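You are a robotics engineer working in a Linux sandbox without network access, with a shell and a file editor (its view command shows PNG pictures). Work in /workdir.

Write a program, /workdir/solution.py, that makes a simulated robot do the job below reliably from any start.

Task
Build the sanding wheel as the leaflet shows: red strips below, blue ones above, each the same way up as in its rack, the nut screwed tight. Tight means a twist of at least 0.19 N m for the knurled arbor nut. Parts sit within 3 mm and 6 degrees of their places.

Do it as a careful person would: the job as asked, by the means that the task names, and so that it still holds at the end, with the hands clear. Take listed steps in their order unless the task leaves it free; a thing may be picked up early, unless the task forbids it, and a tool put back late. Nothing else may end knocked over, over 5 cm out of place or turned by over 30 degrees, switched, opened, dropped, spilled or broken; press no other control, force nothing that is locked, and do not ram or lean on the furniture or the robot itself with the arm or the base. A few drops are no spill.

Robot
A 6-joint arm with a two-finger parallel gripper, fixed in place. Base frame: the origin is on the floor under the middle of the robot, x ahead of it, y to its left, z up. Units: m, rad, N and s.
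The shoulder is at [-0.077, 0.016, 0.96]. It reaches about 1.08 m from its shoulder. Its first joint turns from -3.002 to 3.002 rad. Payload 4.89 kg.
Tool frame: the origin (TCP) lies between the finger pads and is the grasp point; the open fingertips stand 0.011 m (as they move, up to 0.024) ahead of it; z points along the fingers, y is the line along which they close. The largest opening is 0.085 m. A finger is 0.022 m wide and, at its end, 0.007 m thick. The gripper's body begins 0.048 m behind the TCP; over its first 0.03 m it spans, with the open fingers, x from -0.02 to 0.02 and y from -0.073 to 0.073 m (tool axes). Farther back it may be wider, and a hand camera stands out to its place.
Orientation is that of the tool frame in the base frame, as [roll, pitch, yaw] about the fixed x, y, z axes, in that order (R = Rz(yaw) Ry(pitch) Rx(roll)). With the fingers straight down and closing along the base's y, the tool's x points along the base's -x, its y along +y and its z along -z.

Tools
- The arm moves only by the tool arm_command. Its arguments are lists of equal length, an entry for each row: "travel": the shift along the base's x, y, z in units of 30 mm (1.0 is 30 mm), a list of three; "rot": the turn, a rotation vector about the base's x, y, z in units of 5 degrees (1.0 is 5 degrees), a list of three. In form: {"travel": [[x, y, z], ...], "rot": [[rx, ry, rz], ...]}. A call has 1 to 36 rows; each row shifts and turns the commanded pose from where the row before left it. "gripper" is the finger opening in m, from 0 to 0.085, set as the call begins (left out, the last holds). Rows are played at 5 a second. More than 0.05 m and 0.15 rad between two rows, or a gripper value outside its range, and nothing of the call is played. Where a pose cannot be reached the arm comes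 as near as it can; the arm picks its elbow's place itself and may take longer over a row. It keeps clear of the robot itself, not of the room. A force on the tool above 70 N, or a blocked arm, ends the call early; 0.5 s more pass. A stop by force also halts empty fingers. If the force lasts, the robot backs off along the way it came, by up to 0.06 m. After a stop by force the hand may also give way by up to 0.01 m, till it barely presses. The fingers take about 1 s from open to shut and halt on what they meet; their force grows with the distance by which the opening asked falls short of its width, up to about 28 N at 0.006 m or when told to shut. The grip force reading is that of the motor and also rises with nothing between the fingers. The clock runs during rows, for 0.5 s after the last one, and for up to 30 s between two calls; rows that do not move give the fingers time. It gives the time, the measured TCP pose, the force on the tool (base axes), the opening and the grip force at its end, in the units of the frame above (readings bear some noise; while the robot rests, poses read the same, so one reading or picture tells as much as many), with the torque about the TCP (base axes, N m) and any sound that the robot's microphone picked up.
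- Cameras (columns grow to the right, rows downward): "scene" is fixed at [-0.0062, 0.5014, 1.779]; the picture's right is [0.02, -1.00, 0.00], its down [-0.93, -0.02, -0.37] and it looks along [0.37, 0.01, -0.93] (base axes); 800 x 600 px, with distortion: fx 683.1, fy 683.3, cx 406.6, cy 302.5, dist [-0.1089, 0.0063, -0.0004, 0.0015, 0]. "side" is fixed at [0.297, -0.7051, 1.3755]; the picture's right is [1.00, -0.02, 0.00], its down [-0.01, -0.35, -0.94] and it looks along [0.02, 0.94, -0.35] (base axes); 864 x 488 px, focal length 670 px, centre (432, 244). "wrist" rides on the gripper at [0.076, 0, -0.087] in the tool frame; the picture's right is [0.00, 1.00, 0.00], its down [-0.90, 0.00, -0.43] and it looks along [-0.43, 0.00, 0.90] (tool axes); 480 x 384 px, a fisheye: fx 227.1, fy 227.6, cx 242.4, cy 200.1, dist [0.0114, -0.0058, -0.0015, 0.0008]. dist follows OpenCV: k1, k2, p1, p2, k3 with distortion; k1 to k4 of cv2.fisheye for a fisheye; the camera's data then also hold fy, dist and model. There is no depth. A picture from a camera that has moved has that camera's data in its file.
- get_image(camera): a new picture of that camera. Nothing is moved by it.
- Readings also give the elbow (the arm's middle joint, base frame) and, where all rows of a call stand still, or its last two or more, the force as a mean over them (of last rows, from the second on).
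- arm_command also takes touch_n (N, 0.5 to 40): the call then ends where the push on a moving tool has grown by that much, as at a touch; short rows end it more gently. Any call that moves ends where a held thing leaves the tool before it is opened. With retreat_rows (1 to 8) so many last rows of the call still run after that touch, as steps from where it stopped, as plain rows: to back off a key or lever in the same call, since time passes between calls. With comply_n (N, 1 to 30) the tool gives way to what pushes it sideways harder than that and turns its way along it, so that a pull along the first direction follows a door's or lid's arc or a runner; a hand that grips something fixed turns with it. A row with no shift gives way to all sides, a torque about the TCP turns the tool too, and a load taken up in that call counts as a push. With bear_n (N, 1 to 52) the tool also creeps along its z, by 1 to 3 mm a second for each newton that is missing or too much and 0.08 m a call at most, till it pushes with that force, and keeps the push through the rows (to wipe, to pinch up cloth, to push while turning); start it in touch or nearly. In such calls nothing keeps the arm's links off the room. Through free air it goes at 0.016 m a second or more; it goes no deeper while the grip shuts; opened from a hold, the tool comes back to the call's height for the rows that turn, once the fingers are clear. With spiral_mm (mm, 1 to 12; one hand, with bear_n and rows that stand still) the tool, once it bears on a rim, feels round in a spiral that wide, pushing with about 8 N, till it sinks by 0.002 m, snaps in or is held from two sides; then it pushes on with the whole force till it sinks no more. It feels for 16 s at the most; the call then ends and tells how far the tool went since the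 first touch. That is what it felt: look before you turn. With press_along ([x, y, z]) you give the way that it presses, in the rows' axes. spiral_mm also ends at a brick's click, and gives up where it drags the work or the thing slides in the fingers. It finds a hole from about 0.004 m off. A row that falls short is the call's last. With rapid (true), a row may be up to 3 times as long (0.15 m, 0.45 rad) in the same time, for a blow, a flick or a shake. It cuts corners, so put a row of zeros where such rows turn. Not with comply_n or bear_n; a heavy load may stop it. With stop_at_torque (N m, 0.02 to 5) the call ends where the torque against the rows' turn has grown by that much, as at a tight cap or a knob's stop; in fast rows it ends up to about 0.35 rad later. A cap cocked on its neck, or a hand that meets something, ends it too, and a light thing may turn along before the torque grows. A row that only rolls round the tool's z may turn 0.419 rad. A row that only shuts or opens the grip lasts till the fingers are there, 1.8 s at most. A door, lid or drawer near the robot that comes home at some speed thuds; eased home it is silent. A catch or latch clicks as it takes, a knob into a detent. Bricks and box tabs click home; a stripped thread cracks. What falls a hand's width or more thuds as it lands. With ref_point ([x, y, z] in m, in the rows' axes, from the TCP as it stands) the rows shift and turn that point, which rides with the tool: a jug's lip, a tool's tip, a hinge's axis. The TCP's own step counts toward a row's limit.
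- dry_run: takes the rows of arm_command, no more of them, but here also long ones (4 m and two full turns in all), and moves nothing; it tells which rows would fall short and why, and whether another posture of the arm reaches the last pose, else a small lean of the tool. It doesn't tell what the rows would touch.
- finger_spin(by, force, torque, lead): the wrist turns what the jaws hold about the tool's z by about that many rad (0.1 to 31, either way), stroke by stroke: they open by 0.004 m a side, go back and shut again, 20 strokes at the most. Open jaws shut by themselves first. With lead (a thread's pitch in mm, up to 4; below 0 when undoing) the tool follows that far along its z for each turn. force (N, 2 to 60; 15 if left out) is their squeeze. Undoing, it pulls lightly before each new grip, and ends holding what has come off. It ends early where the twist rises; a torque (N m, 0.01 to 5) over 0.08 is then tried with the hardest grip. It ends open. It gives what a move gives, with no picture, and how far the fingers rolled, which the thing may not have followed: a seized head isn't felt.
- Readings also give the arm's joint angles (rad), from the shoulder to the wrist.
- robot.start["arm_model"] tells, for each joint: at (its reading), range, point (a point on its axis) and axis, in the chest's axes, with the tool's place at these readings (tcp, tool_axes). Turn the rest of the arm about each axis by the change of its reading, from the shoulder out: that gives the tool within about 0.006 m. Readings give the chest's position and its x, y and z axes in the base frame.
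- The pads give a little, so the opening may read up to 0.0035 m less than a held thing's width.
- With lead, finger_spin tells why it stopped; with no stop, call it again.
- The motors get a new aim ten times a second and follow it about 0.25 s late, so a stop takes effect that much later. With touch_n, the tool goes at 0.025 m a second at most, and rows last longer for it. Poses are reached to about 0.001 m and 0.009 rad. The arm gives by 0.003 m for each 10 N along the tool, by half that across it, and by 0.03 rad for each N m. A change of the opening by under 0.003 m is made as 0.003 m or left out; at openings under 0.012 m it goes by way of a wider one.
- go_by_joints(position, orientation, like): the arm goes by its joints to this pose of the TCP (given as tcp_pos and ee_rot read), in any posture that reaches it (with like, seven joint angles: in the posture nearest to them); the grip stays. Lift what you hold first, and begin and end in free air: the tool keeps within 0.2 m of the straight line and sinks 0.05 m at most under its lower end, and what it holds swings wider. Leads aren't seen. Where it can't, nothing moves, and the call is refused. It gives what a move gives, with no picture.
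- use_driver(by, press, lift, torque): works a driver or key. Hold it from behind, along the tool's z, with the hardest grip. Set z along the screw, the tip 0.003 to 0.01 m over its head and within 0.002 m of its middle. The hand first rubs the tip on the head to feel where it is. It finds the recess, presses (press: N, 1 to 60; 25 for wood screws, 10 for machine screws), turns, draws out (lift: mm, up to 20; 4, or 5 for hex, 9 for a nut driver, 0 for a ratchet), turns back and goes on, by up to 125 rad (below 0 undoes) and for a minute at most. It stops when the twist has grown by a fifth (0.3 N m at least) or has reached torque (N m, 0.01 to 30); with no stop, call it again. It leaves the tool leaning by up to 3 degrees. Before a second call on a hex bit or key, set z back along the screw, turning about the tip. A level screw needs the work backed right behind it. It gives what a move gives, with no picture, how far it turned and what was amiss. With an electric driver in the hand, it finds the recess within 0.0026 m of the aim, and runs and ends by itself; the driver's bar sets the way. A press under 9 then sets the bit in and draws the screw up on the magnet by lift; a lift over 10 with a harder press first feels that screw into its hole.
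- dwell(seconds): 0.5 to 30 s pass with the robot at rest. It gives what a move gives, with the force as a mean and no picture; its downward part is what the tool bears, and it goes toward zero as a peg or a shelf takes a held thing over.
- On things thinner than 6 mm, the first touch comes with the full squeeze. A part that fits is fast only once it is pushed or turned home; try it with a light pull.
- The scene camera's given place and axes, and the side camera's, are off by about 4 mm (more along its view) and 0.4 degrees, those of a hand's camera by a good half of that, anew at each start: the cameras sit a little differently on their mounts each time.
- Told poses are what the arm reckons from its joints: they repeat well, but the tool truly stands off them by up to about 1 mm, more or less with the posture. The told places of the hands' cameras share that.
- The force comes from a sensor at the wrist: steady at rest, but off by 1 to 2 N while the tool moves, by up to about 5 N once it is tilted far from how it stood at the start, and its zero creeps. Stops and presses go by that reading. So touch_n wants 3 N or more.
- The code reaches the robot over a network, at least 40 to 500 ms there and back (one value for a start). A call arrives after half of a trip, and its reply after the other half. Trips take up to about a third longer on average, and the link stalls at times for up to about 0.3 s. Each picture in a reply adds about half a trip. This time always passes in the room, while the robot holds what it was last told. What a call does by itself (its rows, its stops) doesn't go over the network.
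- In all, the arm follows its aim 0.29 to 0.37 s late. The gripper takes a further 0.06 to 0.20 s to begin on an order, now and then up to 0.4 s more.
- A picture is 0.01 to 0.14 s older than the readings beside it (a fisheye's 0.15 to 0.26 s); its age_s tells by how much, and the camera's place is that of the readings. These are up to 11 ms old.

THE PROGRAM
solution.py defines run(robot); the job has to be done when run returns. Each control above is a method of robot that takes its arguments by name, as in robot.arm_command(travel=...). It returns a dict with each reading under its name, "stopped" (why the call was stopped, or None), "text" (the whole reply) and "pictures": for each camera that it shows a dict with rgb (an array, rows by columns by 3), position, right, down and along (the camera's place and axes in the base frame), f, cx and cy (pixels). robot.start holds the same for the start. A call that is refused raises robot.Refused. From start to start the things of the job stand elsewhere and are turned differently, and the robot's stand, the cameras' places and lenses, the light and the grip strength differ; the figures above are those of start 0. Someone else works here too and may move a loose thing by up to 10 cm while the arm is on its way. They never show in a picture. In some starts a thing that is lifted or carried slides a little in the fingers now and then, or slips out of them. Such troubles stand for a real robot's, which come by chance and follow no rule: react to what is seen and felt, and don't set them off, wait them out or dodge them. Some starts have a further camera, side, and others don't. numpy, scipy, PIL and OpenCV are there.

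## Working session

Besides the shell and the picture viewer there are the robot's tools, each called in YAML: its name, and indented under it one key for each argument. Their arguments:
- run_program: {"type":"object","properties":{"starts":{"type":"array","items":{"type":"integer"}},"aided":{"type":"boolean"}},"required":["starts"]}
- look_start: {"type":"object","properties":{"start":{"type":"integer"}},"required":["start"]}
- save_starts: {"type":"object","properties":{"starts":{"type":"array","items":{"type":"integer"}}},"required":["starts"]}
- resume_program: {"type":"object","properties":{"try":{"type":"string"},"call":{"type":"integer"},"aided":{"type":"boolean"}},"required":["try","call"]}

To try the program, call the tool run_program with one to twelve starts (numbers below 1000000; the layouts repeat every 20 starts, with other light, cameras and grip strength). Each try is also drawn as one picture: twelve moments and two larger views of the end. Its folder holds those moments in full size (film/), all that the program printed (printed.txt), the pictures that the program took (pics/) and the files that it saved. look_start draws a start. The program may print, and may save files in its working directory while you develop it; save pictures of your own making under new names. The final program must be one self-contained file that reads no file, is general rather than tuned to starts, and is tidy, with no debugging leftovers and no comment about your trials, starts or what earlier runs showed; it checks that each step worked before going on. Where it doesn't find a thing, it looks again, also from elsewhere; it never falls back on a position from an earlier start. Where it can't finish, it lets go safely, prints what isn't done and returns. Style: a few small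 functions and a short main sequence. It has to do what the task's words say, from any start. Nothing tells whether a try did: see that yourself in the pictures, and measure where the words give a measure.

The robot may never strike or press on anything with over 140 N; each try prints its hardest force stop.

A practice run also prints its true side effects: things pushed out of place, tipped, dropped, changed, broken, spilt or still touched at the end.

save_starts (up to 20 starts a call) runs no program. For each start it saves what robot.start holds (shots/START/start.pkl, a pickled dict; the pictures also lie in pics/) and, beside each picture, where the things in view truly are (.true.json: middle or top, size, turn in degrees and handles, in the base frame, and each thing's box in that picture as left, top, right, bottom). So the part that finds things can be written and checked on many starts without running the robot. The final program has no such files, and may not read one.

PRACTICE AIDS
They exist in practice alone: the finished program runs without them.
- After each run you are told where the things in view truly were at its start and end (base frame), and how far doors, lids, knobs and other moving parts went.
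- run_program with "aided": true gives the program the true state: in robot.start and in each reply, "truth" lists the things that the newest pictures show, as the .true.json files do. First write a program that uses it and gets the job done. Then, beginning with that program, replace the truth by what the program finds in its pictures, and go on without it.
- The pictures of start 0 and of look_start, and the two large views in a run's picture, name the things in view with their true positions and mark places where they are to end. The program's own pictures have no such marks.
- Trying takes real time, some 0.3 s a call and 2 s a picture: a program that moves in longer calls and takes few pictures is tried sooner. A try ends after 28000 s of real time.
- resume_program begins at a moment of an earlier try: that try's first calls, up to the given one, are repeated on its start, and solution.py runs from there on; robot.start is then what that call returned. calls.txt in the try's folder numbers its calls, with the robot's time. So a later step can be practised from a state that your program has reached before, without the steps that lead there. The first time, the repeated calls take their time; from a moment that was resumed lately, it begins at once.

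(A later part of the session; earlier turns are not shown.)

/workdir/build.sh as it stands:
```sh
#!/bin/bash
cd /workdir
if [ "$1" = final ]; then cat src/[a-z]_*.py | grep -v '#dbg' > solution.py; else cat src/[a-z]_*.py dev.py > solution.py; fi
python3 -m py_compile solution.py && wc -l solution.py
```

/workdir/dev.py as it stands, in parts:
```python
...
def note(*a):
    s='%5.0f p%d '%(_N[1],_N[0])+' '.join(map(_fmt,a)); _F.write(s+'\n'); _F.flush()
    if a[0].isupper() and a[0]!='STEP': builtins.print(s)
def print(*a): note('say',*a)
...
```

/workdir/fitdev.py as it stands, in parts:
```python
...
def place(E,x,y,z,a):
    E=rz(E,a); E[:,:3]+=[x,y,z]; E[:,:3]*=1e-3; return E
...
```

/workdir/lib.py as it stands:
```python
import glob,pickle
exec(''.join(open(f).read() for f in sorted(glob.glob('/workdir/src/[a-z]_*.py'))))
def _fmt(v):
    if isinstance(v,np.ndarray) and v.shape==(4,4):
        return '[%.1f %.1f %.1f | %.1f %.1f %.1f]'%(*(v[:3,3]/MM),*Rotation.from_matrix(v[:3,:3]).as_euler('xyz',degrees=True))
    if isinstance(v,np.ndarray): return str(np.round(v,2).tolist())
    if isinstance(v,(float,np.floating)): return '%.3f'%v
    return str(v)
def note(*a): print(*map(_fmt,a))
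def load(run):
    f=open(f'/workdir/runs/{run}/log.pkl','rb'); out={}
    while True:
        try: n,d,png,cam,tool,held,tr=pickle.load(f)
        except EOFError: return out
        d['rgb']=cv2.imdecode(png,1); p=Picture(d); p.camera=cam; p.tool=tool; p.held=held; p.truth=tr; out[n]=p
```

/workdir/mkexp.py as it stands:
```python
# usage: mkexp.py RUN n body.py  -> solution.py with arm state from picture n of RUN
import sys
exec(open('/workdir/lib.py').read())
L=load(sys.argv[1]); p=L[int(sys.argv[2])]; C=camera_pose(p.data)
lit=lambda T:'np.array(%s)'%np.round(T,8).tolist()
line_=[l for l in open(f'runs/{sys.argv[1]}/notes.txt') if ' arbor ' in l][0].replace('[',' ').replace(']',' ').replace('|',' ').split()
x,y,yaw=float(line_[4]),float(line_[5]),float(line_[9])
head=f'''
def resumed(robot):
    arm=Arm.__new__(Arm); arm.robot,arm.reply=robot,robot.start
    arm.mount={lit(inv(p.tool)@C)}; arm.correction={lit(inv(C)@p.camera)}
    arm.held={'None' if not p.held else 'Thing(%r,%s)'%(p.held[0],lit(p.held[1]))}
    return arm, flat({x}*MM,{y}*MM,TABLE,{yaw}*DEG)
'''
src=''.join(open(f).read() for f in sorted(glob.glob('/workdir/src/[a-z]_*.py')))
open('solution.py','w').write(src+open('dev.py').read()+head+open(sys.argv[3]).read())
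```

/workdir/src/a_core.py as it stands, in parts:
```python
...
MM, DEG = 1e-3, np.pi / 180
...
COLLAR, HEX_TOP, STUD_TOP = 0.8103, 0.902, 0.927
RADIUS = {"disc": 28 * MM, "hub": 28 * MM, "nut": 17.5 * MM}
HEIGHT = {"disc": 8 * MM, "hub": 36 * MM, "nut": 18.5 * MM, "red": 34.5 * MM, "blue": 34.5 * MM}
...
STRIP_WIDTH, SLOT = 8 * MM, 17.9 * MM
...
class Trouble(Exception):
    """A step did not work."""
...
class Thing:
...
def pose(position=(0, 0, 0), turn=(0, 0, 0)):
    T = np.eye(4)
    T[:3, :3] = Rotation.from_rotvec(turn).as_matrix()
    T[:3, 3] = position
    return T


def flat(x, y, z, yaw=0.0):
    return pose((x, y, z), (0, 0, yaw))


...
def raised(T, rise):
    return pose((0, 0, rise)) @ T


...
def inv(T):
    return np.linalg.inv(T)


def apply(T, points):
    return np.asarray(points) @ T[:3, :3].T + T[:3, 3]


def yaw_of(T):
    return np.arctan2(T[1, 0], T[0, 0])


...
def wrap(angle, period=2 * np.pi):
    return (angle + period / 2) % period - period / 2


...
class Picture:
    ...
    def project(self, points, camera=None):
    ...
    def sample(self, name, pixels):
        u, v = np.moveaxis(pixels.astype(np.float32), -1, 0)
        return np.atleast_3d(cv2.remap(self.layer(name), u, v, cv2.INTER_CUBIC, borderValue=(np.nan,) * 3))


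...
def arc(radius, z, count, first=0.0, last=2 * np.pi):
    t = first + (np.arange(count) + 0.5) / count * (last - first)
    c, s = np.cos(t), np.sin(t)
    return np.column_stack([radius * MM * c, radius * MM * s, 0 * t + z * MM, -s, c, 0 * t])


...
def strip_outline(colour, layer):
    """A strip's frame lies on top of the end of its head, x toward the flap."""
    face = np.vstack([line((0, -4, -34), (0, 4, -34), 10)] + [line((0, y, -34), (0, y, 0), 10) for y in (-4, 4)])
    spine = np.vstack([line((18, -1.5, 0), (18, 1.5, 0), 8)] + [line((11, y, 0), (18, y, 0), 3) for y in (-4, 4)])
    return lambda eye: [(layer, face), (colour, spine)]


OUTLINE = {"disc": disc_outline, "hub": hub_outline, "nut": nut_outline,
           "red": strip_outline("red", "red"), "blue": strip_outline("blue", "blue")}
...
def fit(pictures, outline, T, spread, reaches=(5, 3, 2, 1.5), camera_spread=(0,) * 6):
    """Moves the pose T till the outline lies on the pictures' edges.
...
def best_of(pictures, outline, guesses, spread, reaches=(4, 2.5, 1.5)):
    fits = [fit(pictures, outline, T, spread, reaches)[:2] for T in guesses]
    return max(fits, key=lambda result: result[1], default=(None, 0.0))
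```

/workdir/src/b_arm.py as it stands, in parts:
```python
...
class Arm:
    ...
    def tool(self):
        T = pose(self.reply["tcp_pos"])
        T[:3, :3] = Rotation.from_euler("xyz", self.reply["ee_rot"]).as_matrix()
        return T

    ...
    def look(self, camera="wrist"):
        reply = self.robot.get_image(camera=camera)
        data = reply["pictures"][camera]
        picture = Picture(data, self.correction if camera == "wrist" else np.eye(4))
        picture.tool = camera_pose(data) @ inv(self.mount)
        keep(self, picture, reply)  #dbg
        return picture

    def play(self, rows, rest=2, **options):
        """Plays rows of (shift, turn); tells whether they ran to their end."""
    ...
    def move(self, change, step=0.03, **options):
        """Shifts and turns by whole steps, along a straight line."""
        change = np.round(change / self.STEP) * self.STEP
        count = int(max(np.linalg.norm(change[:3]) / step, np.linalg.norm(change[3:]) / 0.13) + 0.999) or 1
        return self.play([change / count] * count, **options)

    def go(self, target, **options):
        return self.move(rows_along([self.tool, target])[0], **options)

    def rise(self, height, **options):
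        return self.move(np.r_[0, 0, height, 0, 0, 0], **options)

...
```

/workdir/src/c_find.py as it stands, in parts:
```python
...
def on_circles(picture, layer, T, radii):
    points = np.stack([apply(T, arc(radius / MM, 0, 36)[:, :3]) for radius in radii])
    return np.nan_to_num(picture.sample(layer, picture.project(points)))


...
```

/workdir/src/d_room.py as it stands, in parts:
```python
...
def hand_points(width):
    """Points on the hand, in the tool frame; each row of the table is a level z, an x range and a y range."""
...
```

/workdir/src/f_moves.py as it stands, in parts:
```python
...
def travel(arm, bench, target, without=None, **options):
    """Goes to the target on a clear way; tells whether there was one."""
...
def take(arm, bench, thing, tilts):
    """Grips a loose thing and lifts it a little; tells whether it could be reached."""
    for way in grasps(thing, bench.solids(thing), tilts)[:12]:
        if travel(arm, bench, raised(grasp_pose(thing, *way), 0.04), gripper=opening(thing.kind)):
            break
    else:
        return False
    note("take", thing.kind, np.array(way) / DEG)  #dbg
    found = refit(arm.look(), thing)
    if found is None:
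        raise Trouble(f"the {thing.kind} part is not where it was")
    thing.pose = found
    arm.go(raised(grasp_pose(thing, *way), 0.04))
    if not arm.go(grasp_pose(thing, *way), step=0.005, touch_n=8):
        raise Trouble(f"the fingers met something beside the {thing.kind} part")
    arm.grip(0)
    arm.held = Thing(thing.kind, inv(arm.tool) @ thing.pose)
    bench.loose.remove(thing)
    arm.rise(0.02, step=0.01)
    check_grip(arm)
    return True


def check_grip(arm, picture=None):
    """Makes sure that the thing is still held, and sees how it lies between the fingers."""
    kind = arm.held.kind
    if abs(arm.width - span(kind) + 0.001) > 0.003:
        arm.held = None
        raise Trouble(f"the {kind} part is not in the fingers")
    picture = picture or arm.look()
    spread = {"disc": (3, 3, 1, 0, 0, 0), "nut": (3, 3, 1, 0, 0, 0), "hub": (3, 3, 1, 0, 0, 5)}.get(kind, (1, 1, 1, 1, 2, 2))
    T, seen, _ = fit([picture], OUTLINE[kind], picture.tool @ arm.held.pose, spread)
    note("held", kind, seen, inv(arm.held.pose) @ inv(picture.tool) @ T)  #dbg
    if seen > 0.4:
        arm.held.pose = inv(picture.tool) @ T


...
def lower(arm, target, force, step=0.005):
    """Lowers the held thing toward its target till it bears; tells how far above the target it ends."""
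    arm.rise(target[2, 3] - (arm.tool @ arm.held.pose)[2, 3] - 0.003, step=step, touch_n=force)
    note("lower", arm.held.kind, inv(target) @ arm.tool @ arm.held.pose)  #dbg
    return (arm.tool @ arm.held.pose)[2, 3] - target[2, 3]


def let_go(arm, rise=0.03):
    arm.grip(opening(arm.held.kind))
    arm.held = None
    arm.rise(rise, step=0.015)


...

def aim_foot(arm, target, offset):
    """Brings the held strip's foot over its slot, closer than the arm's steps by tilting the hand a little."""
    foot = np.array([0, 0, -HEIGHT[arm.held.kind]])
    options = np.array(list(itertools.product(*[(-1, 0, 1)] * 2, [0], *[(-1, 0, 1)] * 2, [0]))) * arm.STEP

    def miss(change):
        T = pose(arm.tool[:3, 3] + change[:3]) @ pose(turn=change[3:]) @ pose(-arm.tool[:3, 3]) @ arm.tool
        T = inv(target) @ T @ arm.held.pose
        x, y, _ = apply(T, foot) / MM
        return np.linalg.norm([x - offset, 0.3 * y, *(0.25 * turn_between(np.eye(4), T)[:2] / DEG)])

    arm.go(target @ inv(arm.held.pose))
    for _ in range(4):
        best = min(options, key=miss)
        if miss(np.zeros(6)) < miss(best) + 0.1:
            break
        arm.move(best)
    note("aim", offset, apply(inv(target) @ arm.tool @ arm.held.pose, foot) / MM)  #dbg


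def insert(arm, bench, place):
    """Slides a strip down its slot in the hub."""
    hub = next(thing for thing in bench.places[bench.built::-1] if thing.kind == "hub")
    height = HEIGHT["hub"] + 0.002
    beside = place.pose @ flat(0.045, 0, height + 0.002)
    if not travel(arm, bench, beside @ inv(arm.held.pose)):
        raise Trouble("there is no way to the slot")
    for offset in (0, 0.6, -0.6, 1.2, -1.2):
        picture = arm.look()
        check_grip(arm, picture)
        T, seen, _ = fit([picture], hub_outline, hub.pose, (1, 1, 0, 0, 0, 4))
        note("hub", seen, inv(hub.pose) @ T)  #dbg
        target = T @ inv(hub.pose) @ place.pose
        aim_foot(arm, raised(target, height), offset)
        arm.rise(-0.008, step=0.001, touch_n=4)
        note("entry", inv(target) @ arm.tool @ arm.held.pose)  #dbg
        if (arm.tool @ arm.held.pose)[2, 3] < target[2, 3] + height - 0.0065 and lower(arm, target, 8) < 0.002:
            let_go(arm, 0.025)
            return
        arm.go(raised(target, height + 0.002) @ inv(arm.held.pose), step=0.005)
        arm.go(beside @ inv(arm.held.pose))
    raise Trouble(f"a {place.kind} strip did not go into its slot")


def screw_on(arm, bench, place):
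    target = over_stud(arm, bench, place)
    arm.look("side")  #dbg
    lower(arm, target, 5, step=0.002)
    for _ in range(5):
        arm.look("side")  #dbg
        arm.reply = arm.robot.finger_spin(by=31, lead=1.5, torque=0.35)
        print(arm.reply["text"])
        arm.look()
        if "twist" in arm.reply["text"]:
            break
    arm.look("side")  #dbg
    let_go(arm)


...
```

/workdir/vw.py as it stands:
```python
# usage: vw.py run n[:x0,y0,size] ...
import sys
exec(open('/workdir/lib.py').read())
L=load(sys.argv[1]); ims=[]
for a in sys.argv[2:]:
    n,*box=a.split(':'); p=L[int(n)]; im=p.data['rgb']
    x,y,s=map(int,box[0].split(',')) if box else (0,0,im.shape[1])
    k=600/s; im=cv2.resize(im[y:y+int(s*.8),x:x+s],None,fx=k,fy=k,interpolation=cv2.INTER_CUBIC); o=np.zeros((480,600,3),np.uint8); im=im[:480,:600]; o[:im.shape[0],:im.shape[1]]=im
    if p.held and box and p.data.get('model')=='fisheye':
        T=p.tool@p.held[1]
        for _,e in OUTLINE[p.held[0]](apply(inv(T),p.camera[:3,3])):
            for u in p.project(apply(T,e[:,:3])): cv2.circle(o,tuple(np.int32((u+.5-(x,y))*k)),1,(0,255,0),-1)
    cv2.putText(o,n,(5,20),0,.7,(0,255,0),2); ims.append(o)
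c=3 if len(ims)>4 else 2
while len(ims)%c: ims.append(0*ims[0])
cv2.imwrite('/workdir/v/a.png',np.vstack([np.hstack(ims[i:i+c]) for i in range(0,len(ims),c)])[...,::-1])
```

resume_program:
  try: "016_start0"
  call: 132

```text
start 0: the program ran to its end; ended at 261 s after 22 calls; force stops 0; side effects: sander long is still touched; picture: runs/018_start0/film.png
truly, at the start (base frame, m): flange disc middle [0.249, 0.616, 0.744], turned 27.0 degrees; flange disc middle [0.318, 0.532, 0.744], turned 100.0 degrees; flange disc middle [0.37, 0.449, 0.744], turned -15.0 degrees; slotted hub middle [0.112, 0.631, 0.758], turned -23.0 degrees; long sanding strip middle [0.276, 0.728, 0.763], turned 45.0 degrees; long sanding strip middle [0.303, 0.702, 0.763], turned 45.0 degrees; long sanding strip middle [0.33, 0.675, 0.763], turned 45.0 degrees; long sanding strip middle [0.356, 0.648, 0.763], turned 45.0 degrees; long sanding strip middle [0.383, 0.621, 0.763], turned 45.0 degrees; long sanding strip middle [0.41, 0.594, 0.763], turned 45.0 degrees; slotted hub middle [0.462, 0.24, 0.758], turned -13.0 degrees; short sanding strip middle [0.521, 0.459, 0.763], turned 43.0 degrees; short sanding strip middle [0.547, 0.431, 0.763], turned 43.0 degrees; short sanding strip middle [0.573, 0.404, 0.763], turned 43.0 degrees; short sanding strip middle [0.599, 0.376, 0.763], turned 43.0 degrees; short sanding strip middle [0.625, 0.349, 0.763], turned 43.0 degrees
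truly, at the end (base frame, m): flange disc middle [0.249, 0.616, 0.744], turned 27.0 degrees; flange disc middle [0.318, 0.532, 0.744], turned 100.0 degrees; flange disc middle [0.446, 0.502, 0.814], turned 120.0 degrees; slotted hub middle [0.112, 0.631, 0.758], turned -23.0 degrees; long sanding strip middle [0.276, 0.728, 0.763], turned 45.0 degrees; long sanding strip middle [0.303, 0.701, 0.763], turned 45.0 degrees; long sanding strip middle [0.404, 0.489, 0.842], turned -163.0 degrees; long sanding strip middle [0.486, 0.515, 0.835], turned 18.0 degrees; long sanding strip middle [0.437, 0.46, 0.835], turned -102.0 degrees; long sanding strip middle [0.477, 0.473, 0.835], turned -42.0 degrees; slotted hub middle [0.445, 0.502, 0.836], turned 18.0 degrees; short sanding strip middle [0.395, 0.34, 0.757], turned 46.0 degrees; short sanding strip middle [0.547, 0.431, 0.763], turned 43.0 degrees; short sanding strip middle [0.573, 0.404, 0.763], turned 43.0 degrees; short sanding strip middle [0.599, 0.376, 0.763], turned 43.0 degrees; short sanding strip middle [0.625, 0.349, 0.763], turned 43.0 degrees
```

```bash
cd /workdir && cut -c1-200 runs/018_start0/notes.txt; python3 vw.py 018_start0 5:142,90,200 7:142,90,200 8:142,90,200 9:142,90,200
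```

```text
  240 p1 see 0.932 [22.99, -0.6, 42.0] [63.41, -2.07, 2.86] 0.789 [0.3 0.4 0.0 | 0.0 0.0 -0.6] [0.3 0.4 -0.6 | 0.0 0.0 -0.6] [-1.4, 0.0, 1.0]
  243 p2 see 0.864 [22.99, -0.6, 42.01] [90.34, 1.06, 3.92] 0.663 [0.8 0.5 0.0 | 0.0 0.0 -0.6] [0.7 0.4 -0.6 | 0.0 0.0 -0.7] [-0.7, 0.5, 0.9]
  246 p3 see 0.909 [22.99, -0.59, 42.01] [49.74, 0.97, 4.3] 0.725 [0.5 0.3 0.0 | 0.0 0.0 -0.3] [0.4 0.3 -0.6 | 0.0 0.0 -0.4] [-2.0, -0.8, 0.1]
  249 p4 see 0.909 [22.98, -0.57, 42.01] [35.0, 1.07, 3.25] 0.755 [0.3 0.2 0.0 | 0.0 0.0 -0.3] [0.3 0.1 -1.1 | 0.0 0.0 -0.5] [-1.6, -0.5, 0.3]
  252 p5 see 0.568 [23.19, -1.03, 42.01] [19.02, 0.56, 3.86] 0.695 [0.3 0.4 0.0 | 0.0 0.0 -0.3] [0.5 0.4 -0.8 | 0.0 0.0 -0.3] [-0.8, -0.6, 0.8]
  256 p6   reply stopped in row 7: the force on the tool changed by as much as was asked; the commanded pos [] F [-1.2, 0.0, 1.5] w 0.008
  256 p7 see 0.568 [22.97, -1.01, 42.01] [18.31, 0.14, -2.41] 0.717 [0.1 0.2 0.0 | 0.0 0.0 0.0] [0.3 0.1 -0.7 | 0.0 0.0 0.0] [-1.2, 0.0, 1.5]
  258 p8 see 0.500 [25.62, -0.84, 42.05] [15.79, 0.74, -14.3] 0.677 [0.2 0.2 0.0 | 0.0 0.0 1.5] [0.4 0.2 -0.6 | 0.0 0.0 1.5] [-0.7, -0.1, -0.1]
  261 p9 see 0.136 [24.93, -0.13, 42.05] [16.45, 1.38, -30.23] 0.682 [0.2 0.0 0.0 | 0.0 0.0 1.5] [0.4 0.0 -0.6 | 0.0 0.0 1.4] [-1.7, -0.8, 1.3]
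```

View /workdir/v/a.png

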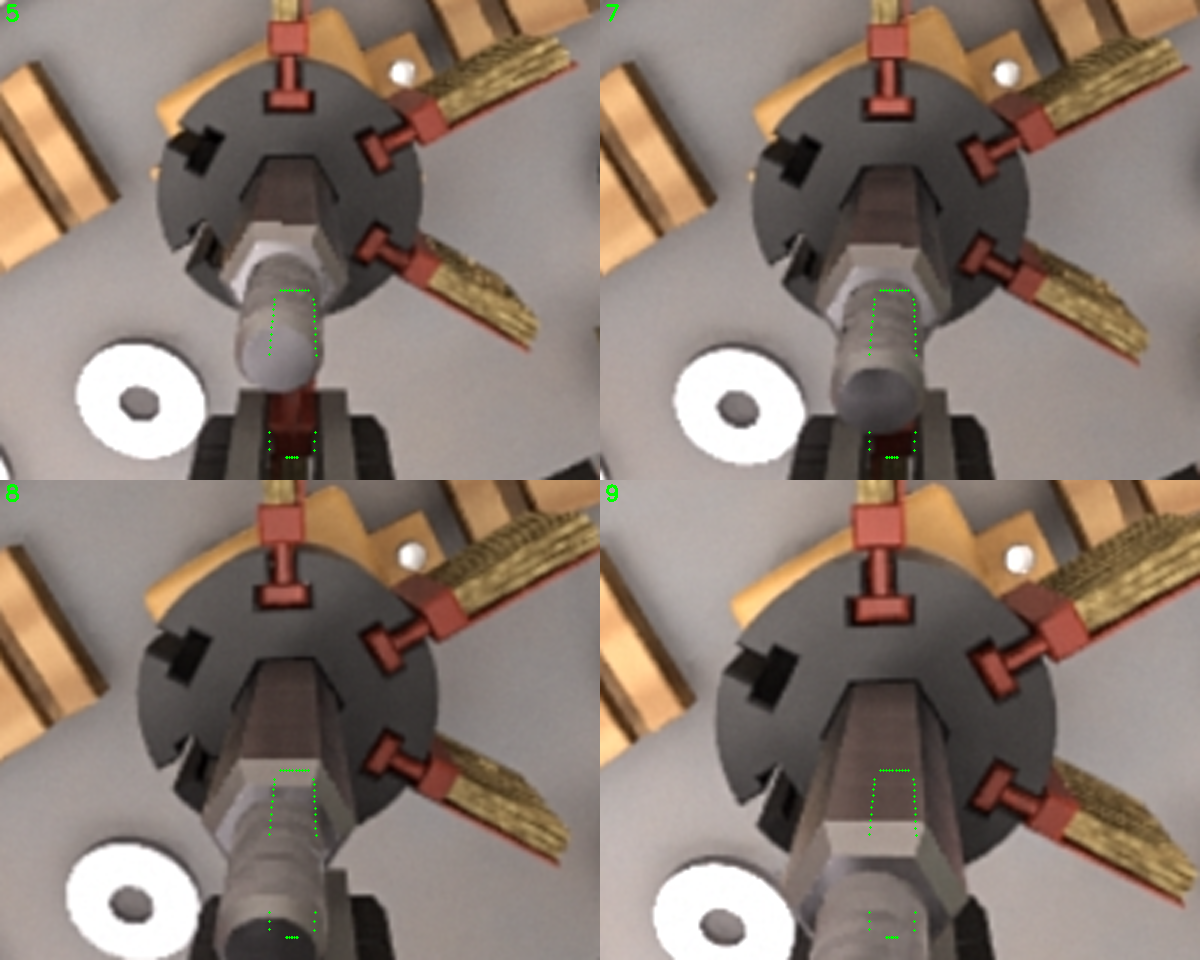

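```bash
cd /workdir && cat > e1.py <<'E'
def run(robot):
    arm,A=resumed(robot); arm.rise(0)
    foot=np.array([0,0,-34.5*MM]); H=pose((23.7*MM,-.6*MM,7.5*MM),(0,np.pi,0)); hub=flat(*A[:2,3],COLLAR+.044,17*DEG+np.pi)
    def see():
        nonlocal H
        p=arm.look()
        T,s1,_=fit([p],OUTLINE['red'],p.tool@H,(1,1,.3,0,4,0))
        T,s,_=fit([p],strip_outline('red','linear'),T,(1,1,.3,0,2,0),(1.5,1.5)); H=inv(p.tool)@T
        T2,seen,_=fit([p],hub_outline,hub,(1,1,0,0,0,4)); note('see',s,H,apply(H,foot)/MM,seen,inv(hub)@T2); return T2@flat(SLOT,0,-1.5*MM)
    tg=see()
    for mode,x,y in (('push',0,0),('push',0,0),('push',.5,.5),('sp',0,0),('sp',1,1),('sp',-2,0),('sp',1.5,-1),('sp',0,2)):
        arm.go(tg@flat(x*MM,y*MM,.037)@inv(H)); a=inv(tg)@arm.tool@H; t0=arm.reply['t']
        if mode=='sp': arm.play([],rest=2,bear_n=6,spiral_mm=2.5); print(arm.reply['text'].split('\n')[0][:300])
        else: arm.rise(-.008,step=.001,touch_n=8)
        b=inv(tg)@arm.tool@H
        note('RES',mode,x,y,'%5.1f %5.1f -> %5.1f %5.1f z %.1f  %.1fs'%(*apply(a,foot)[:2]/MM,*apply(b,foot)[:2]/MM,b[2,3]/MM,arm.reply['t']-t0))
        arm.rise(.040-b[2,3],step=.004); arm.go(tg@flat(.045,0,.04)@inv(H)); tg=see()
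E
python3 mkexp.py 016_start0 33 e1.py
```

```text
(no output)
```

resume_program:
  try: "016_start0"
  call: 132

```text
start 0: the program ran to its end; ended at 352 s after 42 calls; force stops 0; side effects: sander long is still touched; picture: runs/019_start0/film.png
truly, at the start (base frame, m): flange disc middle [0.249, 0.616, 0.744], turned 27.0 degrees; flange disc middle [0.318, 0.532, 0.744], turned 100.0 degrees; flange disc middle [0.37, 0.449, 0.744], turned -15.0 degrees; slotted hub middle [0.112, 0.631, 0.758], turned -23.0 degrees; long sanding strip middle [0.276, 0.728, 0.763], turned 45.0 degrees; long sanding strip middle [0.303, 0.702, 0.763], turned 45.0 degrees; long sanding strip middle [0.33, 0.675, 0.763], turned 45.0 degrees; long sanding strip middle [0.356, 0.648, 0.763], turned 45.0 degrees; long sanding strip middle [0.383, 0.621, 0.763], turned 45.0 degrees; long sanding strip middle [0.41, 0.594, 0.763], turned 45.0 degrees; slotted hub middle [0.462, 0.24, 0.758], turned -13.0 degrees; short sanding strip middle [0.521, 0.459, 0.763], turned 43.0 degrees; short sanding strip middle [0.547, 0.431, 0.763], turned 43.0 degrees; short sanding strip middle [0.573, 0.404, 0.763], turned 43.0 degrees; short sanding strip middle [0.599, 0.376, 0.763], turned 43.0 degrees; short sanding strip middle [0.625, 0.349, 0.763], turned 43.0 degrees
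truly, at the end (base frame, m): flange disc middle [0.249, 0.616, 0.744], turned 27.0 degrees; flange disc middle [0.318, 0.532, 0.744], turned 100.0 degrees; flange disc middle [0.446, 0.502, 0.814], turned 118.0 degrees; slotted hub middle [0.112, 0.631, 0.758], turned -23.0 degrees; long sanding strip middle [0.276, 0.728, 0.763], turned 45.0 degrees; long sanding strip middle [0.303, 0.701, 0.763], turned 45.0 degrees; long sanding strip middle [0.359, 0.483, 0.877], turned -169.0 degrees; long sanding strip middle [0.487, 0.512, 0.835], turned 14.0 degrees; long sanding strip middle [0.433, 0.46, 0.835], turned -106.0 degrees; long sanding strip middle [0.475, 0.471, 0.835], turned -46.0 degrees; slotted hub middle [0.445, 0.502, 0.836], turned 14.0 degrees; short sanding strip middle [0.395, 0.34, 0.757], turned 46.0 degrees; short sanding strip middle [0.547, 0.431, 0.763], turned 43.0 degrees; short sanding strip middle [0.573, 0.404, 0.763], turned 43.0 degrees; short sanding strip middle [0.599, 0.376, 0.763], turned 43.0 degrees; short sanding strip middle [0.625, 0.349, 0.763], turned 43.0 degrees
  244 p1 RES push 0 0  -0.3   1.1 ->   0.3   1.1 z 35.6  2.2s
  251 p2 RES push 0 0  -0.1   0.5 ->  -0.6  -0.2 z 29.4  2.7s
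  258 p3 RES push 0.500 0.500   0.4   0.1 ->   0.3  -0.1 z 35.6  1.9s
  271 p4 RES sp 0 0  -0.3  -1.0 ->  -2.2  -1.5 z -0.6  8.4s
  285 p5 RES sp 1 1   0.6   0.7 ->  -1.3  -0.3 z -0.8  7.5s
  316 p6 RES sp -2 0  -2.0  -0.3 ->  -1.4  -3.6 z -0.9  24.0s
  332 p7 RES sp 1.500 -1   2.5  -1.1 ->  -1.4  -0.8 z -0.9  9.7s
  347 p8 RES sp 0 2   0.3   2.3 ->  -1.4  -0.0 z -1.0  8.4s
```

```bash
cd /workdir && cut -c1-330 runs/019_start0/notes.txt | grep -v RES
```

```text
  240 p1 see 0.932 [23.7 -0.6 7.6 | -180.0 1.2 -180.0] [22.96, -0.6, 42.05] 0.770 [0.3 0.4 0.0 | 0.0 0.0 -0.6]
  244 p1   reply stopped in row 8: the force on the tool changed by as much as was asked; the commanded pos [] F [-0.7, 0.3, 0.8] w 0.008
  247 p2 see 0.909 [23.6 -0.6 7.6 | 180.0 1.1 180.0] [22.95, -0.6, 42.09] 0.794 [0.5 0.0 0.0 | 0.0 0.0 -0.9]
  255 p3 see 0.864 [23.7 -0.6 7.6 | 180.0 1.2 180.0] [22.93, -0.57, 42.14] 0.789 [0.7 0.1 0.0 | 0.0 0.0 -0.1]
  258 p3   reply stopped in row 6: the force on the tool changed by as much as was asked; the commanded pos [] F [-1.1, 0.1, 1.7] w 0.008
  261 p4 see 0.909 [23.7 -0.6 7.7 | 180.0 1.2 180.0] [22.91, -0.6, 42.19] 0.740 [0.6 0.2 0.0 | 0.0 0.0 -0.3]
  271 p4   reply stopped in row 2: it sank and bears again, or is held from two sides; the commanded pose i ['the tool went since the first touch:[0.0008, 0.0013, 0.0002]'] F [-1.4, -1.2, 1.7] w 0.008
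  271 p4 say t: 271.2
  276 p5 see 0.909 [23.7 -0.6 7.8 | 180.0 1.3 180.0] [22.88, -0.55, 42.25] 0.730 [0.1 -0.1 0.0 | 0.0 0.0 -1.7]
  285 p5   reply stopped in row 2: it sank and bears again, or is held from two sides; the commanded pose i ['the tool went since the first touch:[0.0017, 0.0013, -0.0357]'] F [-0.8, -0.4, 1.5] w 0.008
  285 p5 say t: 285.3
  290 p6 see 0.909 [23.5 -0.6 7.8 | -180.0 1.0 -180.0] [22.87, -0.61, 42.28] 0.755 [0.5 0.3 0.0 | 0.0 0.0 -2.0]
  316 p6   reply  ['the tool went since the first touch:[-0.0009, 0.0024, 0.0]'] F [-3.1, -5.2, 8.7] w 0.008
  316 p6 say t: 315.9
  321 p7 see 0.909 [23.4 -0.5 7.8 | -180.0 1.1 -180.0] [22.77, -0.49, 42.31] 0.770 [0.5 0.0 0.0 | 0.0 0.0 -5.5]
  332 p7   reply stopped in row 2: it sank and bears again, or is held from two sides; the commanded pose i ['the tool went since the first touch:[0.0036, 0.0006, -0.036]'] F [-0.2, -0.3, 1.8] w 0.008
  332 p7 say t: 332.2
  337 p8 see 0.909 [23.4 -0.6 7.9 | -180.0 1.1 -180.0] [22.77, -0.57, 42.35] 0.789 [0.5 0.3 0.0 | 0.0 0.0 -5.8]
  347 p8   reply stopped in row 2: it sank and bears again, or is held from two sides; the commanded pose i ['the tool went since the first touch:[0.0012, 0.0015, -0.036]'] F [-0.7, -1.0, 1.8] w 0.008
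  347 p8 say t: 347.2
  352 p9 see 0.909 [23.3 -0.6 7.9 | -180.0 0.8 -180.0] [22.76, -0.59, 42.37] 0.755 [0.7 0.3 0.0 | 0.0 0.0 -3.3]
```

```bash
cd /workdir && python3 - <<'E'
s=open('src/f_moves.py').read()
a=s.index('def aim_foot('); b=s.index('def screw_on(')
s=s[:a]+'''def insert(arm, bench, place):
    """Slides a strip down its slot in the hub, feeling round for the slot if it lands on the rim."""
    hub = next(thing for thing in bench.places[bench.built::-1] if thing.kind == "hub")
    height = HEIGHT["hub"] + 0.002
    for _ in range(3):
        if not travel(arm, bench, place.pose @ flat(0.045, 0, height + 0.002) @ inv(arm.held.pose)):
            raise Trouble("there is no way to the slot")
        picture = arm.look()
        check_grip(arm, picture)
        T, seen, _ = fit([picture], hub_outline, hub.pose, (1, 1, 0, 0, 0, 4))
        note("hub", seen, inv(hub.pose) @ T)  #dbg
        target = T @ inv(hub.pose) @ place.pose @ flat(-0.7 * MM, 0, 0)
        arm.go(raised(target, height) @ inv(arm.held.pose))
        note("aim", inv(target) @ arm.tool @ arm.held.pose @ pose((0, 0, -0.0345)))  #dbg
        entered = arm.rise(-0.009, step=0.0015, touch_n=7)
        note("entry", entered, inv(target) @ arm.tool @ arm.held.pose @ pose((0, 0, -0.0345)))  #dbg
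        if not entered:
            arm.play([], bear_n=7, spiral_mm=2.5)
            note("spiral", inv(target) @ arm.tool @ arm.held.pose @ pose((0, 0, -0.0345)))  #dbg
        else:
            lower(arm, target, 10)
        now = arm.tool @ arm.held.pose
        if now[2, 3] < target[2, 3] + 0.002:
            side = apply(inv(place.pose), now[:3, 3])[1]
            arm.move(np.r_[-side * place.pose[:3, 1] + (0, 0, 0.001), 0, 0, wrap(yaw_of(place.pose) - yaw_of(now))])
            let_go(arm, 0.025)
            return
        arm.rise(target[2, 3] + height + 0.002 - now[2, 3], step=0.005)
    raise Trouble(f"a {place.kind} strip did not go into its slot")


'''+s[b:]
s=s.replace('''    spread = {"disc": (3, 3, 1, 0, 0, 0), "nut": (3, 3, 1, 0, 0, 0), "hub": (3, 3, 1, 0, 0, 5)}.get(kind, (1, 1, 1, 1, 2, 2))
    T, seen, _ = fit([picture], OUTLINE[kind], picture.tool @ arm.held.pose, spread)
''','''    spread = {"disc": (3, 3, 1, 0, 0, 0), "nut": (3, 3, 1, 0, 0, 0), "hub": (3, 3, 1, 0, 0, 5)}.get(kind, (1, 1, 0.4, 0, 2, 0))
    T, seen, _ = fit([picture], OUTLINE[kind], picture.tool @ arm.held.pose, spread)
    if kind not in RADIUS:
        T, seen, _ = fit([picture], strip_outline(kind, "linear"), T, spread, (1.5, 1.5))
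''')
s=s.replace('''    arm.held = Thing(thing.kind, inv(arm.tool) @ thing.pose)
''','''    held = inv(arm.tool) @ thing.pose
    arm.held = Thing(thing.kind, held if thing.kind in RADIUS else pose(held[:3, 3] * (1, 0, 1), (0, np.pi, 0)))
''')
open('src/f_moves.py','w').write(s)
E
./build.sh
```

```text
1023 solution.py
```

run_program:
  starts: [0]
  aided: true

```text
start 0: the program ran to its end; ended at 783 s after 352 calls; force stops 0; side effects: none; picture: runs/020_start0/film.png
truly, at the start (base frame, m): flange disc middle [0.249, 0.616, 0.744], turned 27.0 degrees; flange disc middle [0.318, 0.532, 0.744], turned 100.0 degrees; flange disc middle [0.37, 0.449, 0.744], turned -15.0 degrees; slotted hub middle [0.112, 0.631, 0.758], turned -23.0 degrees; long sanding strip middle [0.276, 0.728, 0.763], turned 45.0 degrees; long sanding strip middle [0.303, 0.702, 0.763], turned 45.0 degrees; long sanding strip middle [0.33, 0.675, 0.763], turned 45.0 degrees; long sanding strip middle [0.356, 0.648, 0.763], turned 45.0 degrees; long sanding strip middle [0.383, 0.621, 0.763], turned 45.0 degrees; long sanding strip middle [0.41, 0.594, 0.763], turned 45.0 degrees; slotted hub middle [0.462, 0.24, 0.758], turned -13.0 degrees; short sanding strip middle [0.521, 0.459, 0.763], turned 43.0 degrees; short sanding strip middle [0.547, 0.431, 0.763], turned 43.0 degrees; short sanding strip middle [0.573, 0.404, 0.763], turned 43.0 degrees; short sanding strip middle [0.599, 0.376, 0.763], turned 43.0 degrees; short sanding strip middle [0.625, 0.349, 0.763], turned 43.0 degrees
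truly, at the end (base frame, m): flange disc middle [0.445, 0.503, 0.902], turned -18.0 degrees; flange disc middle [0.445, 0.502, 0.858], turned 24.0 degrees; flange disc middle [0.446, 0.502, 0.814], turned 120.0 degrees; slotted hub middle [0.446, 0.502, 0.88], turned -42.0 degrees; long sanding strip middle [0.414, 0.531, 0.835], turned 136.0 degrees; long sanding strip middle [0.456, 0.544, 0.835], turned 76.0 degrees; long sanding strip middle [0.404, 0.49, 0.835], turned -164.0 degrees; long sanding strip middle [0.487, 0.514, 0.835], turned 16.0 degrees; long sanding strip middle [0.435, 0.46, 0.835], turned -104.0 degrees; long sanding strip middle [0.476, 0.472, 0.835], turned -44.0 degrees; slotted hub middle [0.445, 0.502, 0.836], turned 16.0 degrees; short sanding strip middle [0.453, 0.537, 0.879], turned 78.0 degrees; short sanding strip middle [0.419, 0.526, 0.879], turned 138.0 degrees; short sanding strip middle [0.411, 0.491, 0.879], turned -163.0 degrees; short sanding strip middle [0.438, 0.467, 0.879], turned -103.0 degrees; short sanding strip middle [0.48, 0.513, 0.879], turned 17.0 degrees
```

View /workdir/runs/020_start0/film.png

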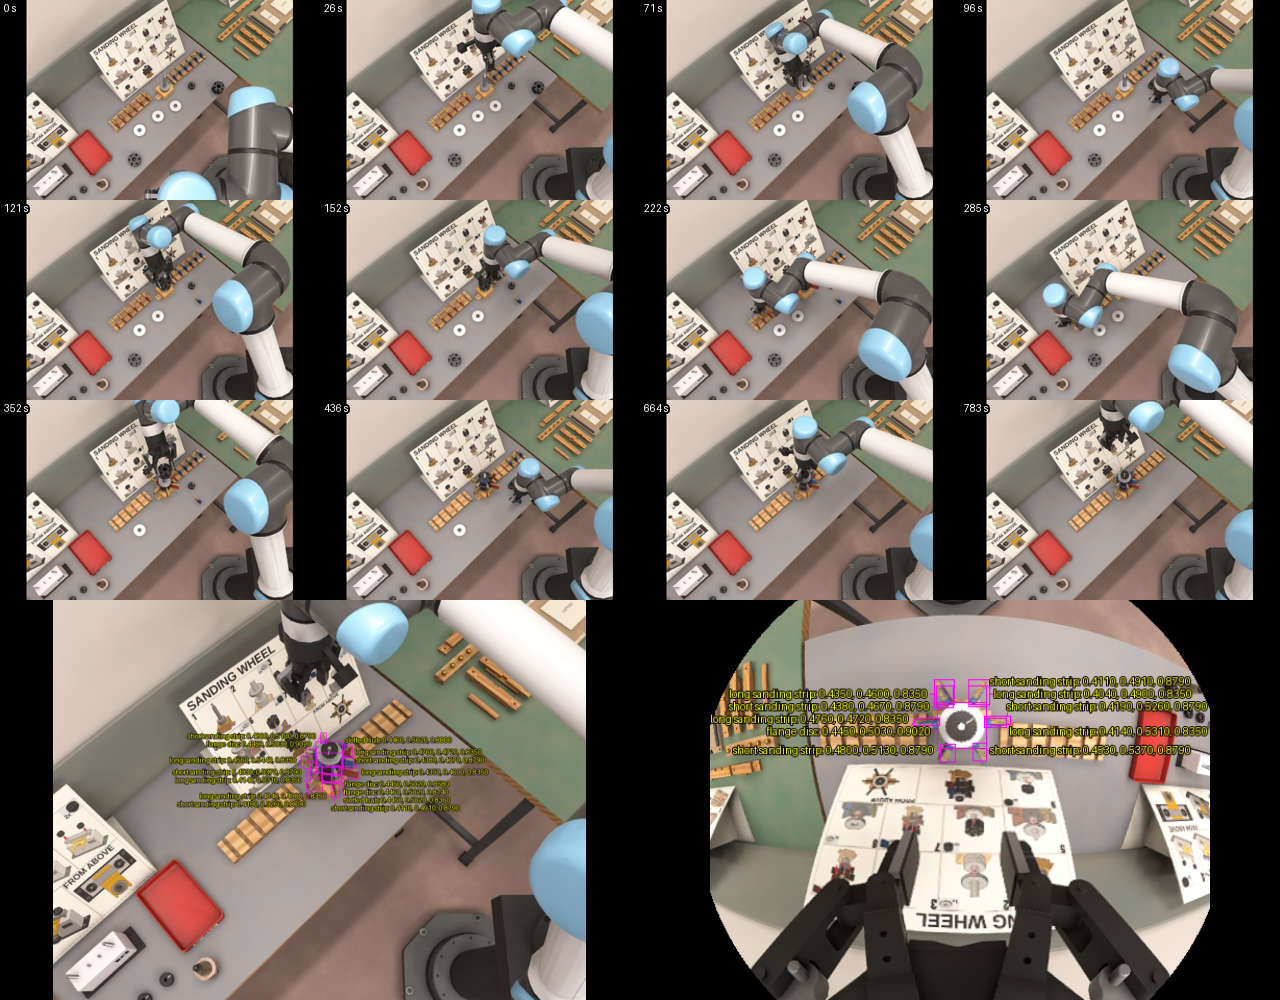

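```bash
cd /workdir && grep -E "entry|spiral" runs/020_start0/notes.txt | cut -c1-80; sed -n '/STEP 17/,$p' runs/020_start0/notes.txt | cut -c1-420 | grep -vE "^(tcp_pos|ee_rot|joint|elbow|chest|finger_force)"
```

```text
  147 p24 entry True [-0.0 -0.7 -5.1 | -0.5 -0.1 -0.1]
  180 p27 entry True [0.0 -0.8 -5.3 | -0.1 0.4 -0.1]
  210 p30 entry True [0.1 -0.6 -5.5 | -0.1 0.3 -0.2]
  241 p33 entry True [-0.2 -0.6 -5.2 | 0.2 0.1 0.4]
  272 p36 entry True [0.9 -0.3 -6.1 | -0.0 -0.3 -0.2]
  300 p39 entry True [0.2 -0.6 -5.6 | 0.1 -0.0 -0.2]
  383 p50 entry True [-0.2 -0.8 -4.9 | -0.0 -0.2 0.2]
  415 p53 entry True [-0.3 -0.2 -5.7 | 0.0 -0.2 -0.1]
  446 p56 entry False [-0.2 0.2 0.7 | 0.1 0.1 -0.1]
  451 p56 spiral [1.7 -0.1 -35.4 | -0.2 0.1 -0.0]
  479 p59 entry True [-0.7 -0.1 -5.9 | -0.0 0.2 -0.2]
  509 p62 entry False [0.1 0.0 0.6 | 0.1 0.2 -0.5]
  519 p62 spiral [0.7 -1.7 -34.9 | 0.2 0.5 1.5]
  545 p65 entry True [0.0 0.9 -5.6 | 0.1 0.2 -0.4]
  579 p69 STEP 17 nut
  583 p69 take nut [210.0, 0.0]
  583 p70 refit nut 0.940 [0.6 -0.5 0.0 | 0.0 0.0 0.0]
  590 p71 held nut 0.940 [0.9 1.3 -1.1 | -0.0 0.0 0.0]
  590 p71 carry nut 0.004
  594 p72 held nut 0.920 [0.1 0.2 -0.4 | 0.0 0.0 -0.0]
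  596 p72 over [-0.0 0.5 24.1 | -0.0 0.3 0.2]
  598 p73   reply stopped in row 9: the force on the tool changed by as much as was asked; the commanded pos [] F [0.4, 0.1, -0.6] w 0.035
  598 p73 lower nut [0.7 1.2 12.6 | -0.0 0.3 0.2]
  598 p74 say t: 664.5
ft_force: [-0.5, -0.1, 0.9]
mean force: [-0.44, -0.15, 0.94]
moment: [0.02, -0.08, -0.01]
width: 0.0524
fingers rolled: 18.5
strokes: 7
  598 p76 say t: 729.0
ft_force: [0.6, 0.2, 1.4]
mean force: [0.5, 0.07, 1.35]
moment: [-0.04, 0.08, 0.0]
width: 0.0524
fingers rolled: 15.708
strokes: 6
  598 p78 say t: 776.3
ft_force: [0.0, 0.4, 1.1]
mean force: [-0.1, 0.27, 0.96]
moment: [-0.06, -0.02, 0.01]
width: 0.0527
fingers rolled: 6.301
strokes: 5
stopped: the twist at the wrist rose to the torque asked for
```

```bash
cd /workdir && sed -n '/STEP 17/,$p' runs/020_start0/notes.txt | grep -E "^(tcp_pos|ee_rot|joint a)"; cat > t20.py <<'E'
exec(open('lib.py').read())
L=load('020_start0'); ims=[]
for n in sorted(L)[-9:]:
    p=L[n]
    if p.data.get('model')!='fisheye':
        u=p.project(np.array([.4449,.5013,.90])); x,y=int(u[0])-50,int(u[1])-50; im=p.data['rgb'][y:y+110,x:x+100]; im=cv2.resize(im,(400,440),interpolation=cv2.INTER_CUBIC)
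    else:
        u=p.project(np.array([.4449,.5013,.91])); x,y=int(u[0])-100,max(0,int(u[1])-110); im=cv2.resize(p.data['rgb'][y:y+220,x:x+200],(400,440),interpolation=cv2.INTER_CUBIC)
    cv2.putText(im,str(n),(5,20),0,.7,(0,255,0),2); ims.append(im)
cv2.imwrite('v/a.png',np.vstack([np.hstack(ims[:4]),np.hstack(ims[4:8])])[...,::-1])
for t in L[max(L)].truth: print(t['name'],t['centre'],t.get('turn'))
E
python3 t20.py
```

```text
tcp_pos: [0.4454, 0.5021, 0.9426]
ee_rot: [3.136, 0.007, 1.138]
joint angles: [0.705, 0.4, 0.0, 1.611, 2.005, 1.578, 2.71]
tcp_pos: [0.4459, 0.502, 0.9395]
ee_rot: [-3.128, 0.004, 1.143]
joint angles: [0.698, 0.401, 0.0, 1.613, 2.007, 1.559, 2.697]
tcp_pos: [0.4458, 0.5024, 0.9389]
ee_rot: [3.136, -0.012, -2.063]
joint angles: [0.702, 0.407, 0.0, 1.607, 2.002, 1.569, -0.375]
flange disc [0.445, 0.503, 0.902] None
flange disc [0.445, 0.502, 0.858] None
flange disc [0.446, 0.502, 0.814] None
slotted hub [0.446, 0.502, 0.88] None
long sanding strip [0.414, 0.531, 0.835] None
long sanding strip [0.456, 0.544, 0.835] None
long sanding strip [0.404, 0.49, 0.835] None
long sanding strip [0.487, 0.514, 0.835] None
long sanding strip [0.435, 0.46, 0.835] None
long sanding strip [0.476, 0.472, 0.835] None
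slotted hub [0.445, 0.502, 0.836] None
short sanding strip [0.453, 0.537, 0.879] None
short sanding strip [0.419, 0.526, 0.879] None
short sanding strip [0.411, 0.491, 0.879] None
short sanding strip [0.438, 0.467, 0.879] None
short sanding strip [0.48, 0.513, 0.879] None
```

View /workdir/v/a.png

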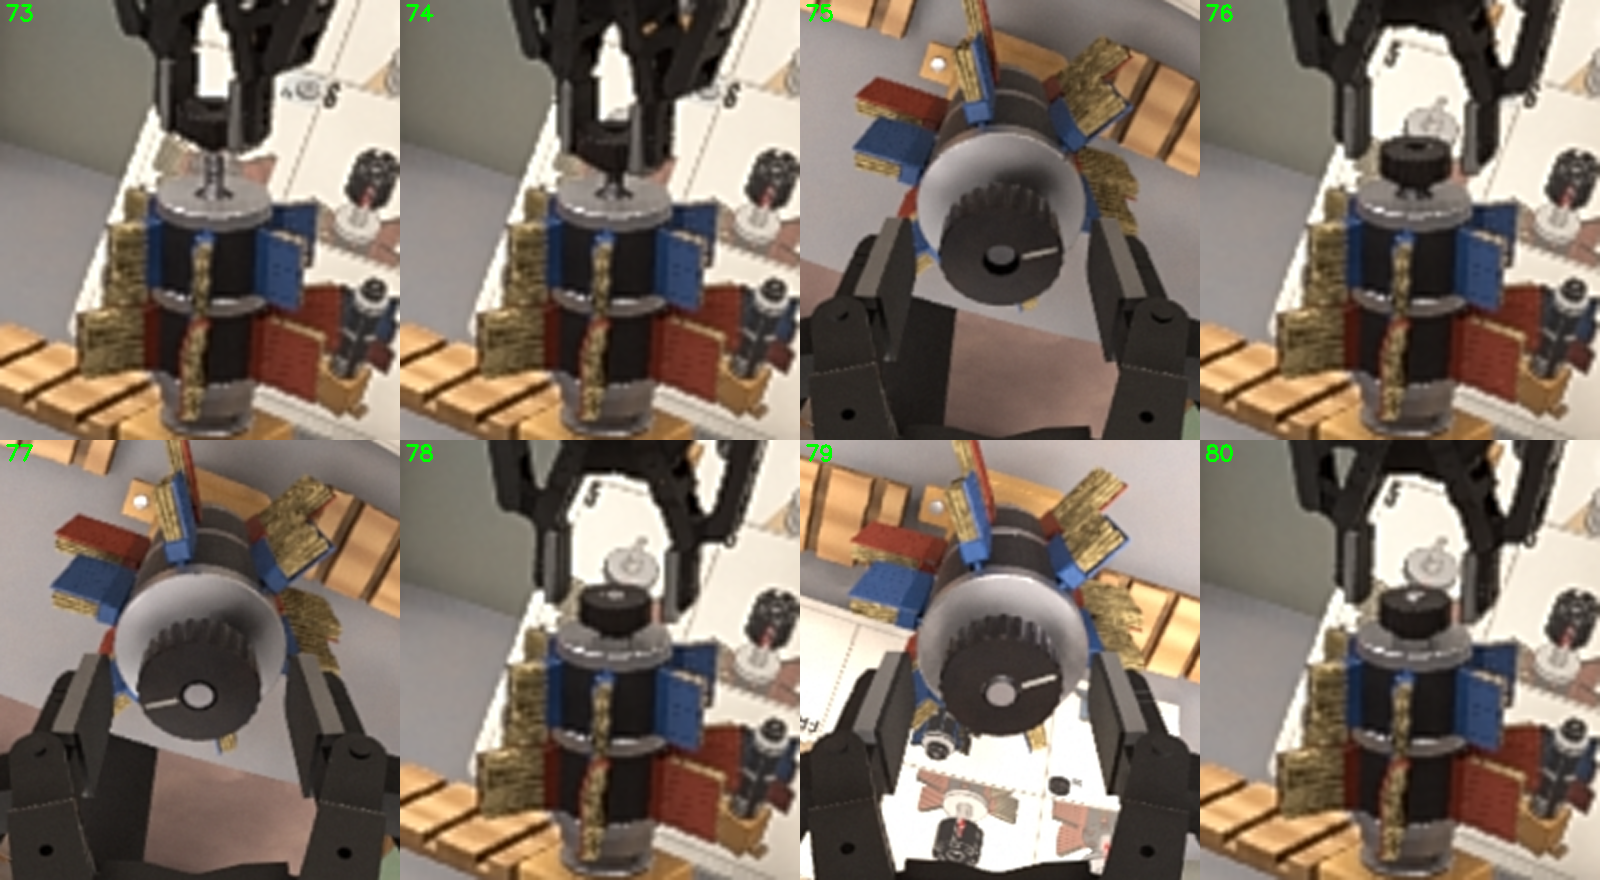

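```bash
cd /workdir && cat > t21.py <<'E'
exec(open('lib.py').read())
L=load('020_start0')
for n in (75,77,79,81):
    p=L[n]; T,s=best_of([p],nut_outline,[flat(.4449,.5013,z) for z in (.922,.926,.93)],(1,1,5,0,0,0))
    v=on_circles(p,'log',T,[.008,.011,.014]); 
    pts=np.stack([apply(T,arc(r,0,360)[:,:3]) for r in (8,11,14)]); v=p.sample('log',p.project(pts)).mean(0)[:,0]
    D,sd,_=fit([p],lambda e:[('rgb',arc(27.9,0,60))],flat(.4449,.5013,.9063),(1,1,3,0,0,0))
    note(n,s,T,np.argmax(v),D,sd,p.tool)
E
python3 t21.py; grep -E "placed|lower" runs/020_start0/notes.txt | cut -c1-80
```

```text
75 0.939 [444.4 501.4 930.2 | 0.0 0.0 0.0] 347 [444.8 502.1 905.7 | 0.0 0.0 0.0] 0.667 [444.7 500.7 942.5 | 179.6 0.2 65.1]
77 0.898 [444.7 501.7 927.0 | 0.0 0.0 0.0] 173 [444.8 502.1 906.1 | 0.0 0.0 0.0] 0.700 [445.1 500.5 939.6 | -179.3 -0.0 65.5]
79 0.720 [445.1 501.4 924.7 | 0.0 0.0 0.0] 167 [444.9 501.5 906.2 | 0.0 0.0 0.0] 0.667 [444.9 502.5 938.8 | 179.8 -0.8 -118.3]
81 0.921 [445.3 501.4 919.4 | 0.0 0.0 0.0] 168 [444.8 502.0 905.5 | 0.0 0.0 0.0] 1.000 [480.0 536.6 1100.1 | -179.9 -0.1 -135.1]
   71 p13 lower disc [0.1 -0.1 -0.4 | 0.1 0.1 0.1]
   74 p14 placed 0.700 [0.3 0.0 -1.1 | 0.0 0.0 0.0]
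   94 p17 lower blue [0.6 -0.2 0.6 | -0.2 -0.1 0.3]
  120 p20 lower hub [0.4 -0.4 -0.0 | 0.0 0.0 0.1]
  124 p21 placed 0.755 [0.0 -0.1 -0.7 | 0.0 0.0 0.7]
  149 p24 lower red [-0.0 -0.2 -0.1 | -0.5 0.1 -0.1]
  182 p27 lower red [-0.6 -0.7 -0.1 | -0.1 0.4 -0.1]
  212 p30 lower red [0.7 -0.7 -0.4 | -0.0 0.3 -0.1]
  243 p33 lower red [-0.6 -1.1 -0.3 | 0.1 0.2 0.3]
  274 p36 lower red [1.0 -0.4 -0.5 | -0.0 -0.3 -0.2]
  302 p39 lower red [-0.4 -0.6 -0.1 | -0.2 -0.0 -0.1]
  331 p42 lower disc [-0.1 -0.0 -0.8 | 0.1 0.0 0.0]
  334 p43 placed 0.856 [0.1 -0.2 -0.8 | 0.0 0.0 0.0]
  357 p46 lower hub [0.0 0.2 -0.2 | 0.2 -0.0 -0.0]
  361 p47 placed 0.828 [-0.2 0.1 -0.5 | 0.0 0.0 0.0]
  386 p50 lower blue [0.1 -0.9 -0.2 | -0.1 -0.1 0.2]
  418 p53 lower blue [-0.5 -0.4 -0.5 | 0.1 0.1 -0.2]
  481 p59 lower blue [-0.3 -0.2 -0.3 | -0.0 0.3 -0.2]
  547 p65 lower blue [0.5 1.0 -0.6 | 0.1 0.3 -0.4]
  575 p68 lower disc [-0.4 0.3 -0.8 | -0.1 0.0 0.2]
  579 p69 placed 1.000 [-0.6 0.3 -1.3 | 0.0 0.0 -0.0]
  598 p73 lower nut [0.7 1.2 12.6 | -0.0 0.3 0.2]
```

```bash
cd /workdir && cat > t22.py <<'E'
exec(open('lib.py').read())
L=load('020_start0'); ims=[]
for n,m,w in ((78,77,.0524),(80,79,.0527)):
    p=L[n]; T=L[m].tool; u=p.project(T[:3,3]); x,y=int(u[0])-110,max(0,int(u[1])-150); k=4
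    im=cv2.resize((255*(p.rgb[y:y+190,x:x+220]/255)**.6).astype(np.uint8),None,fx=k,fy=k,interpolation=cv2.INTER_CUBIC)
    for u in p.project(apply(T,hand_points(w))): cv2.circle(im,tuple(np.int32((u+.5-(x,y))*k)),1,(0,255,0),-1)
    ims.append(im)
cv2.imwrite('v/a.png',np.hstack(ims)[...,::-1])
E
python3 t22.py
```

```text
(no output)
```

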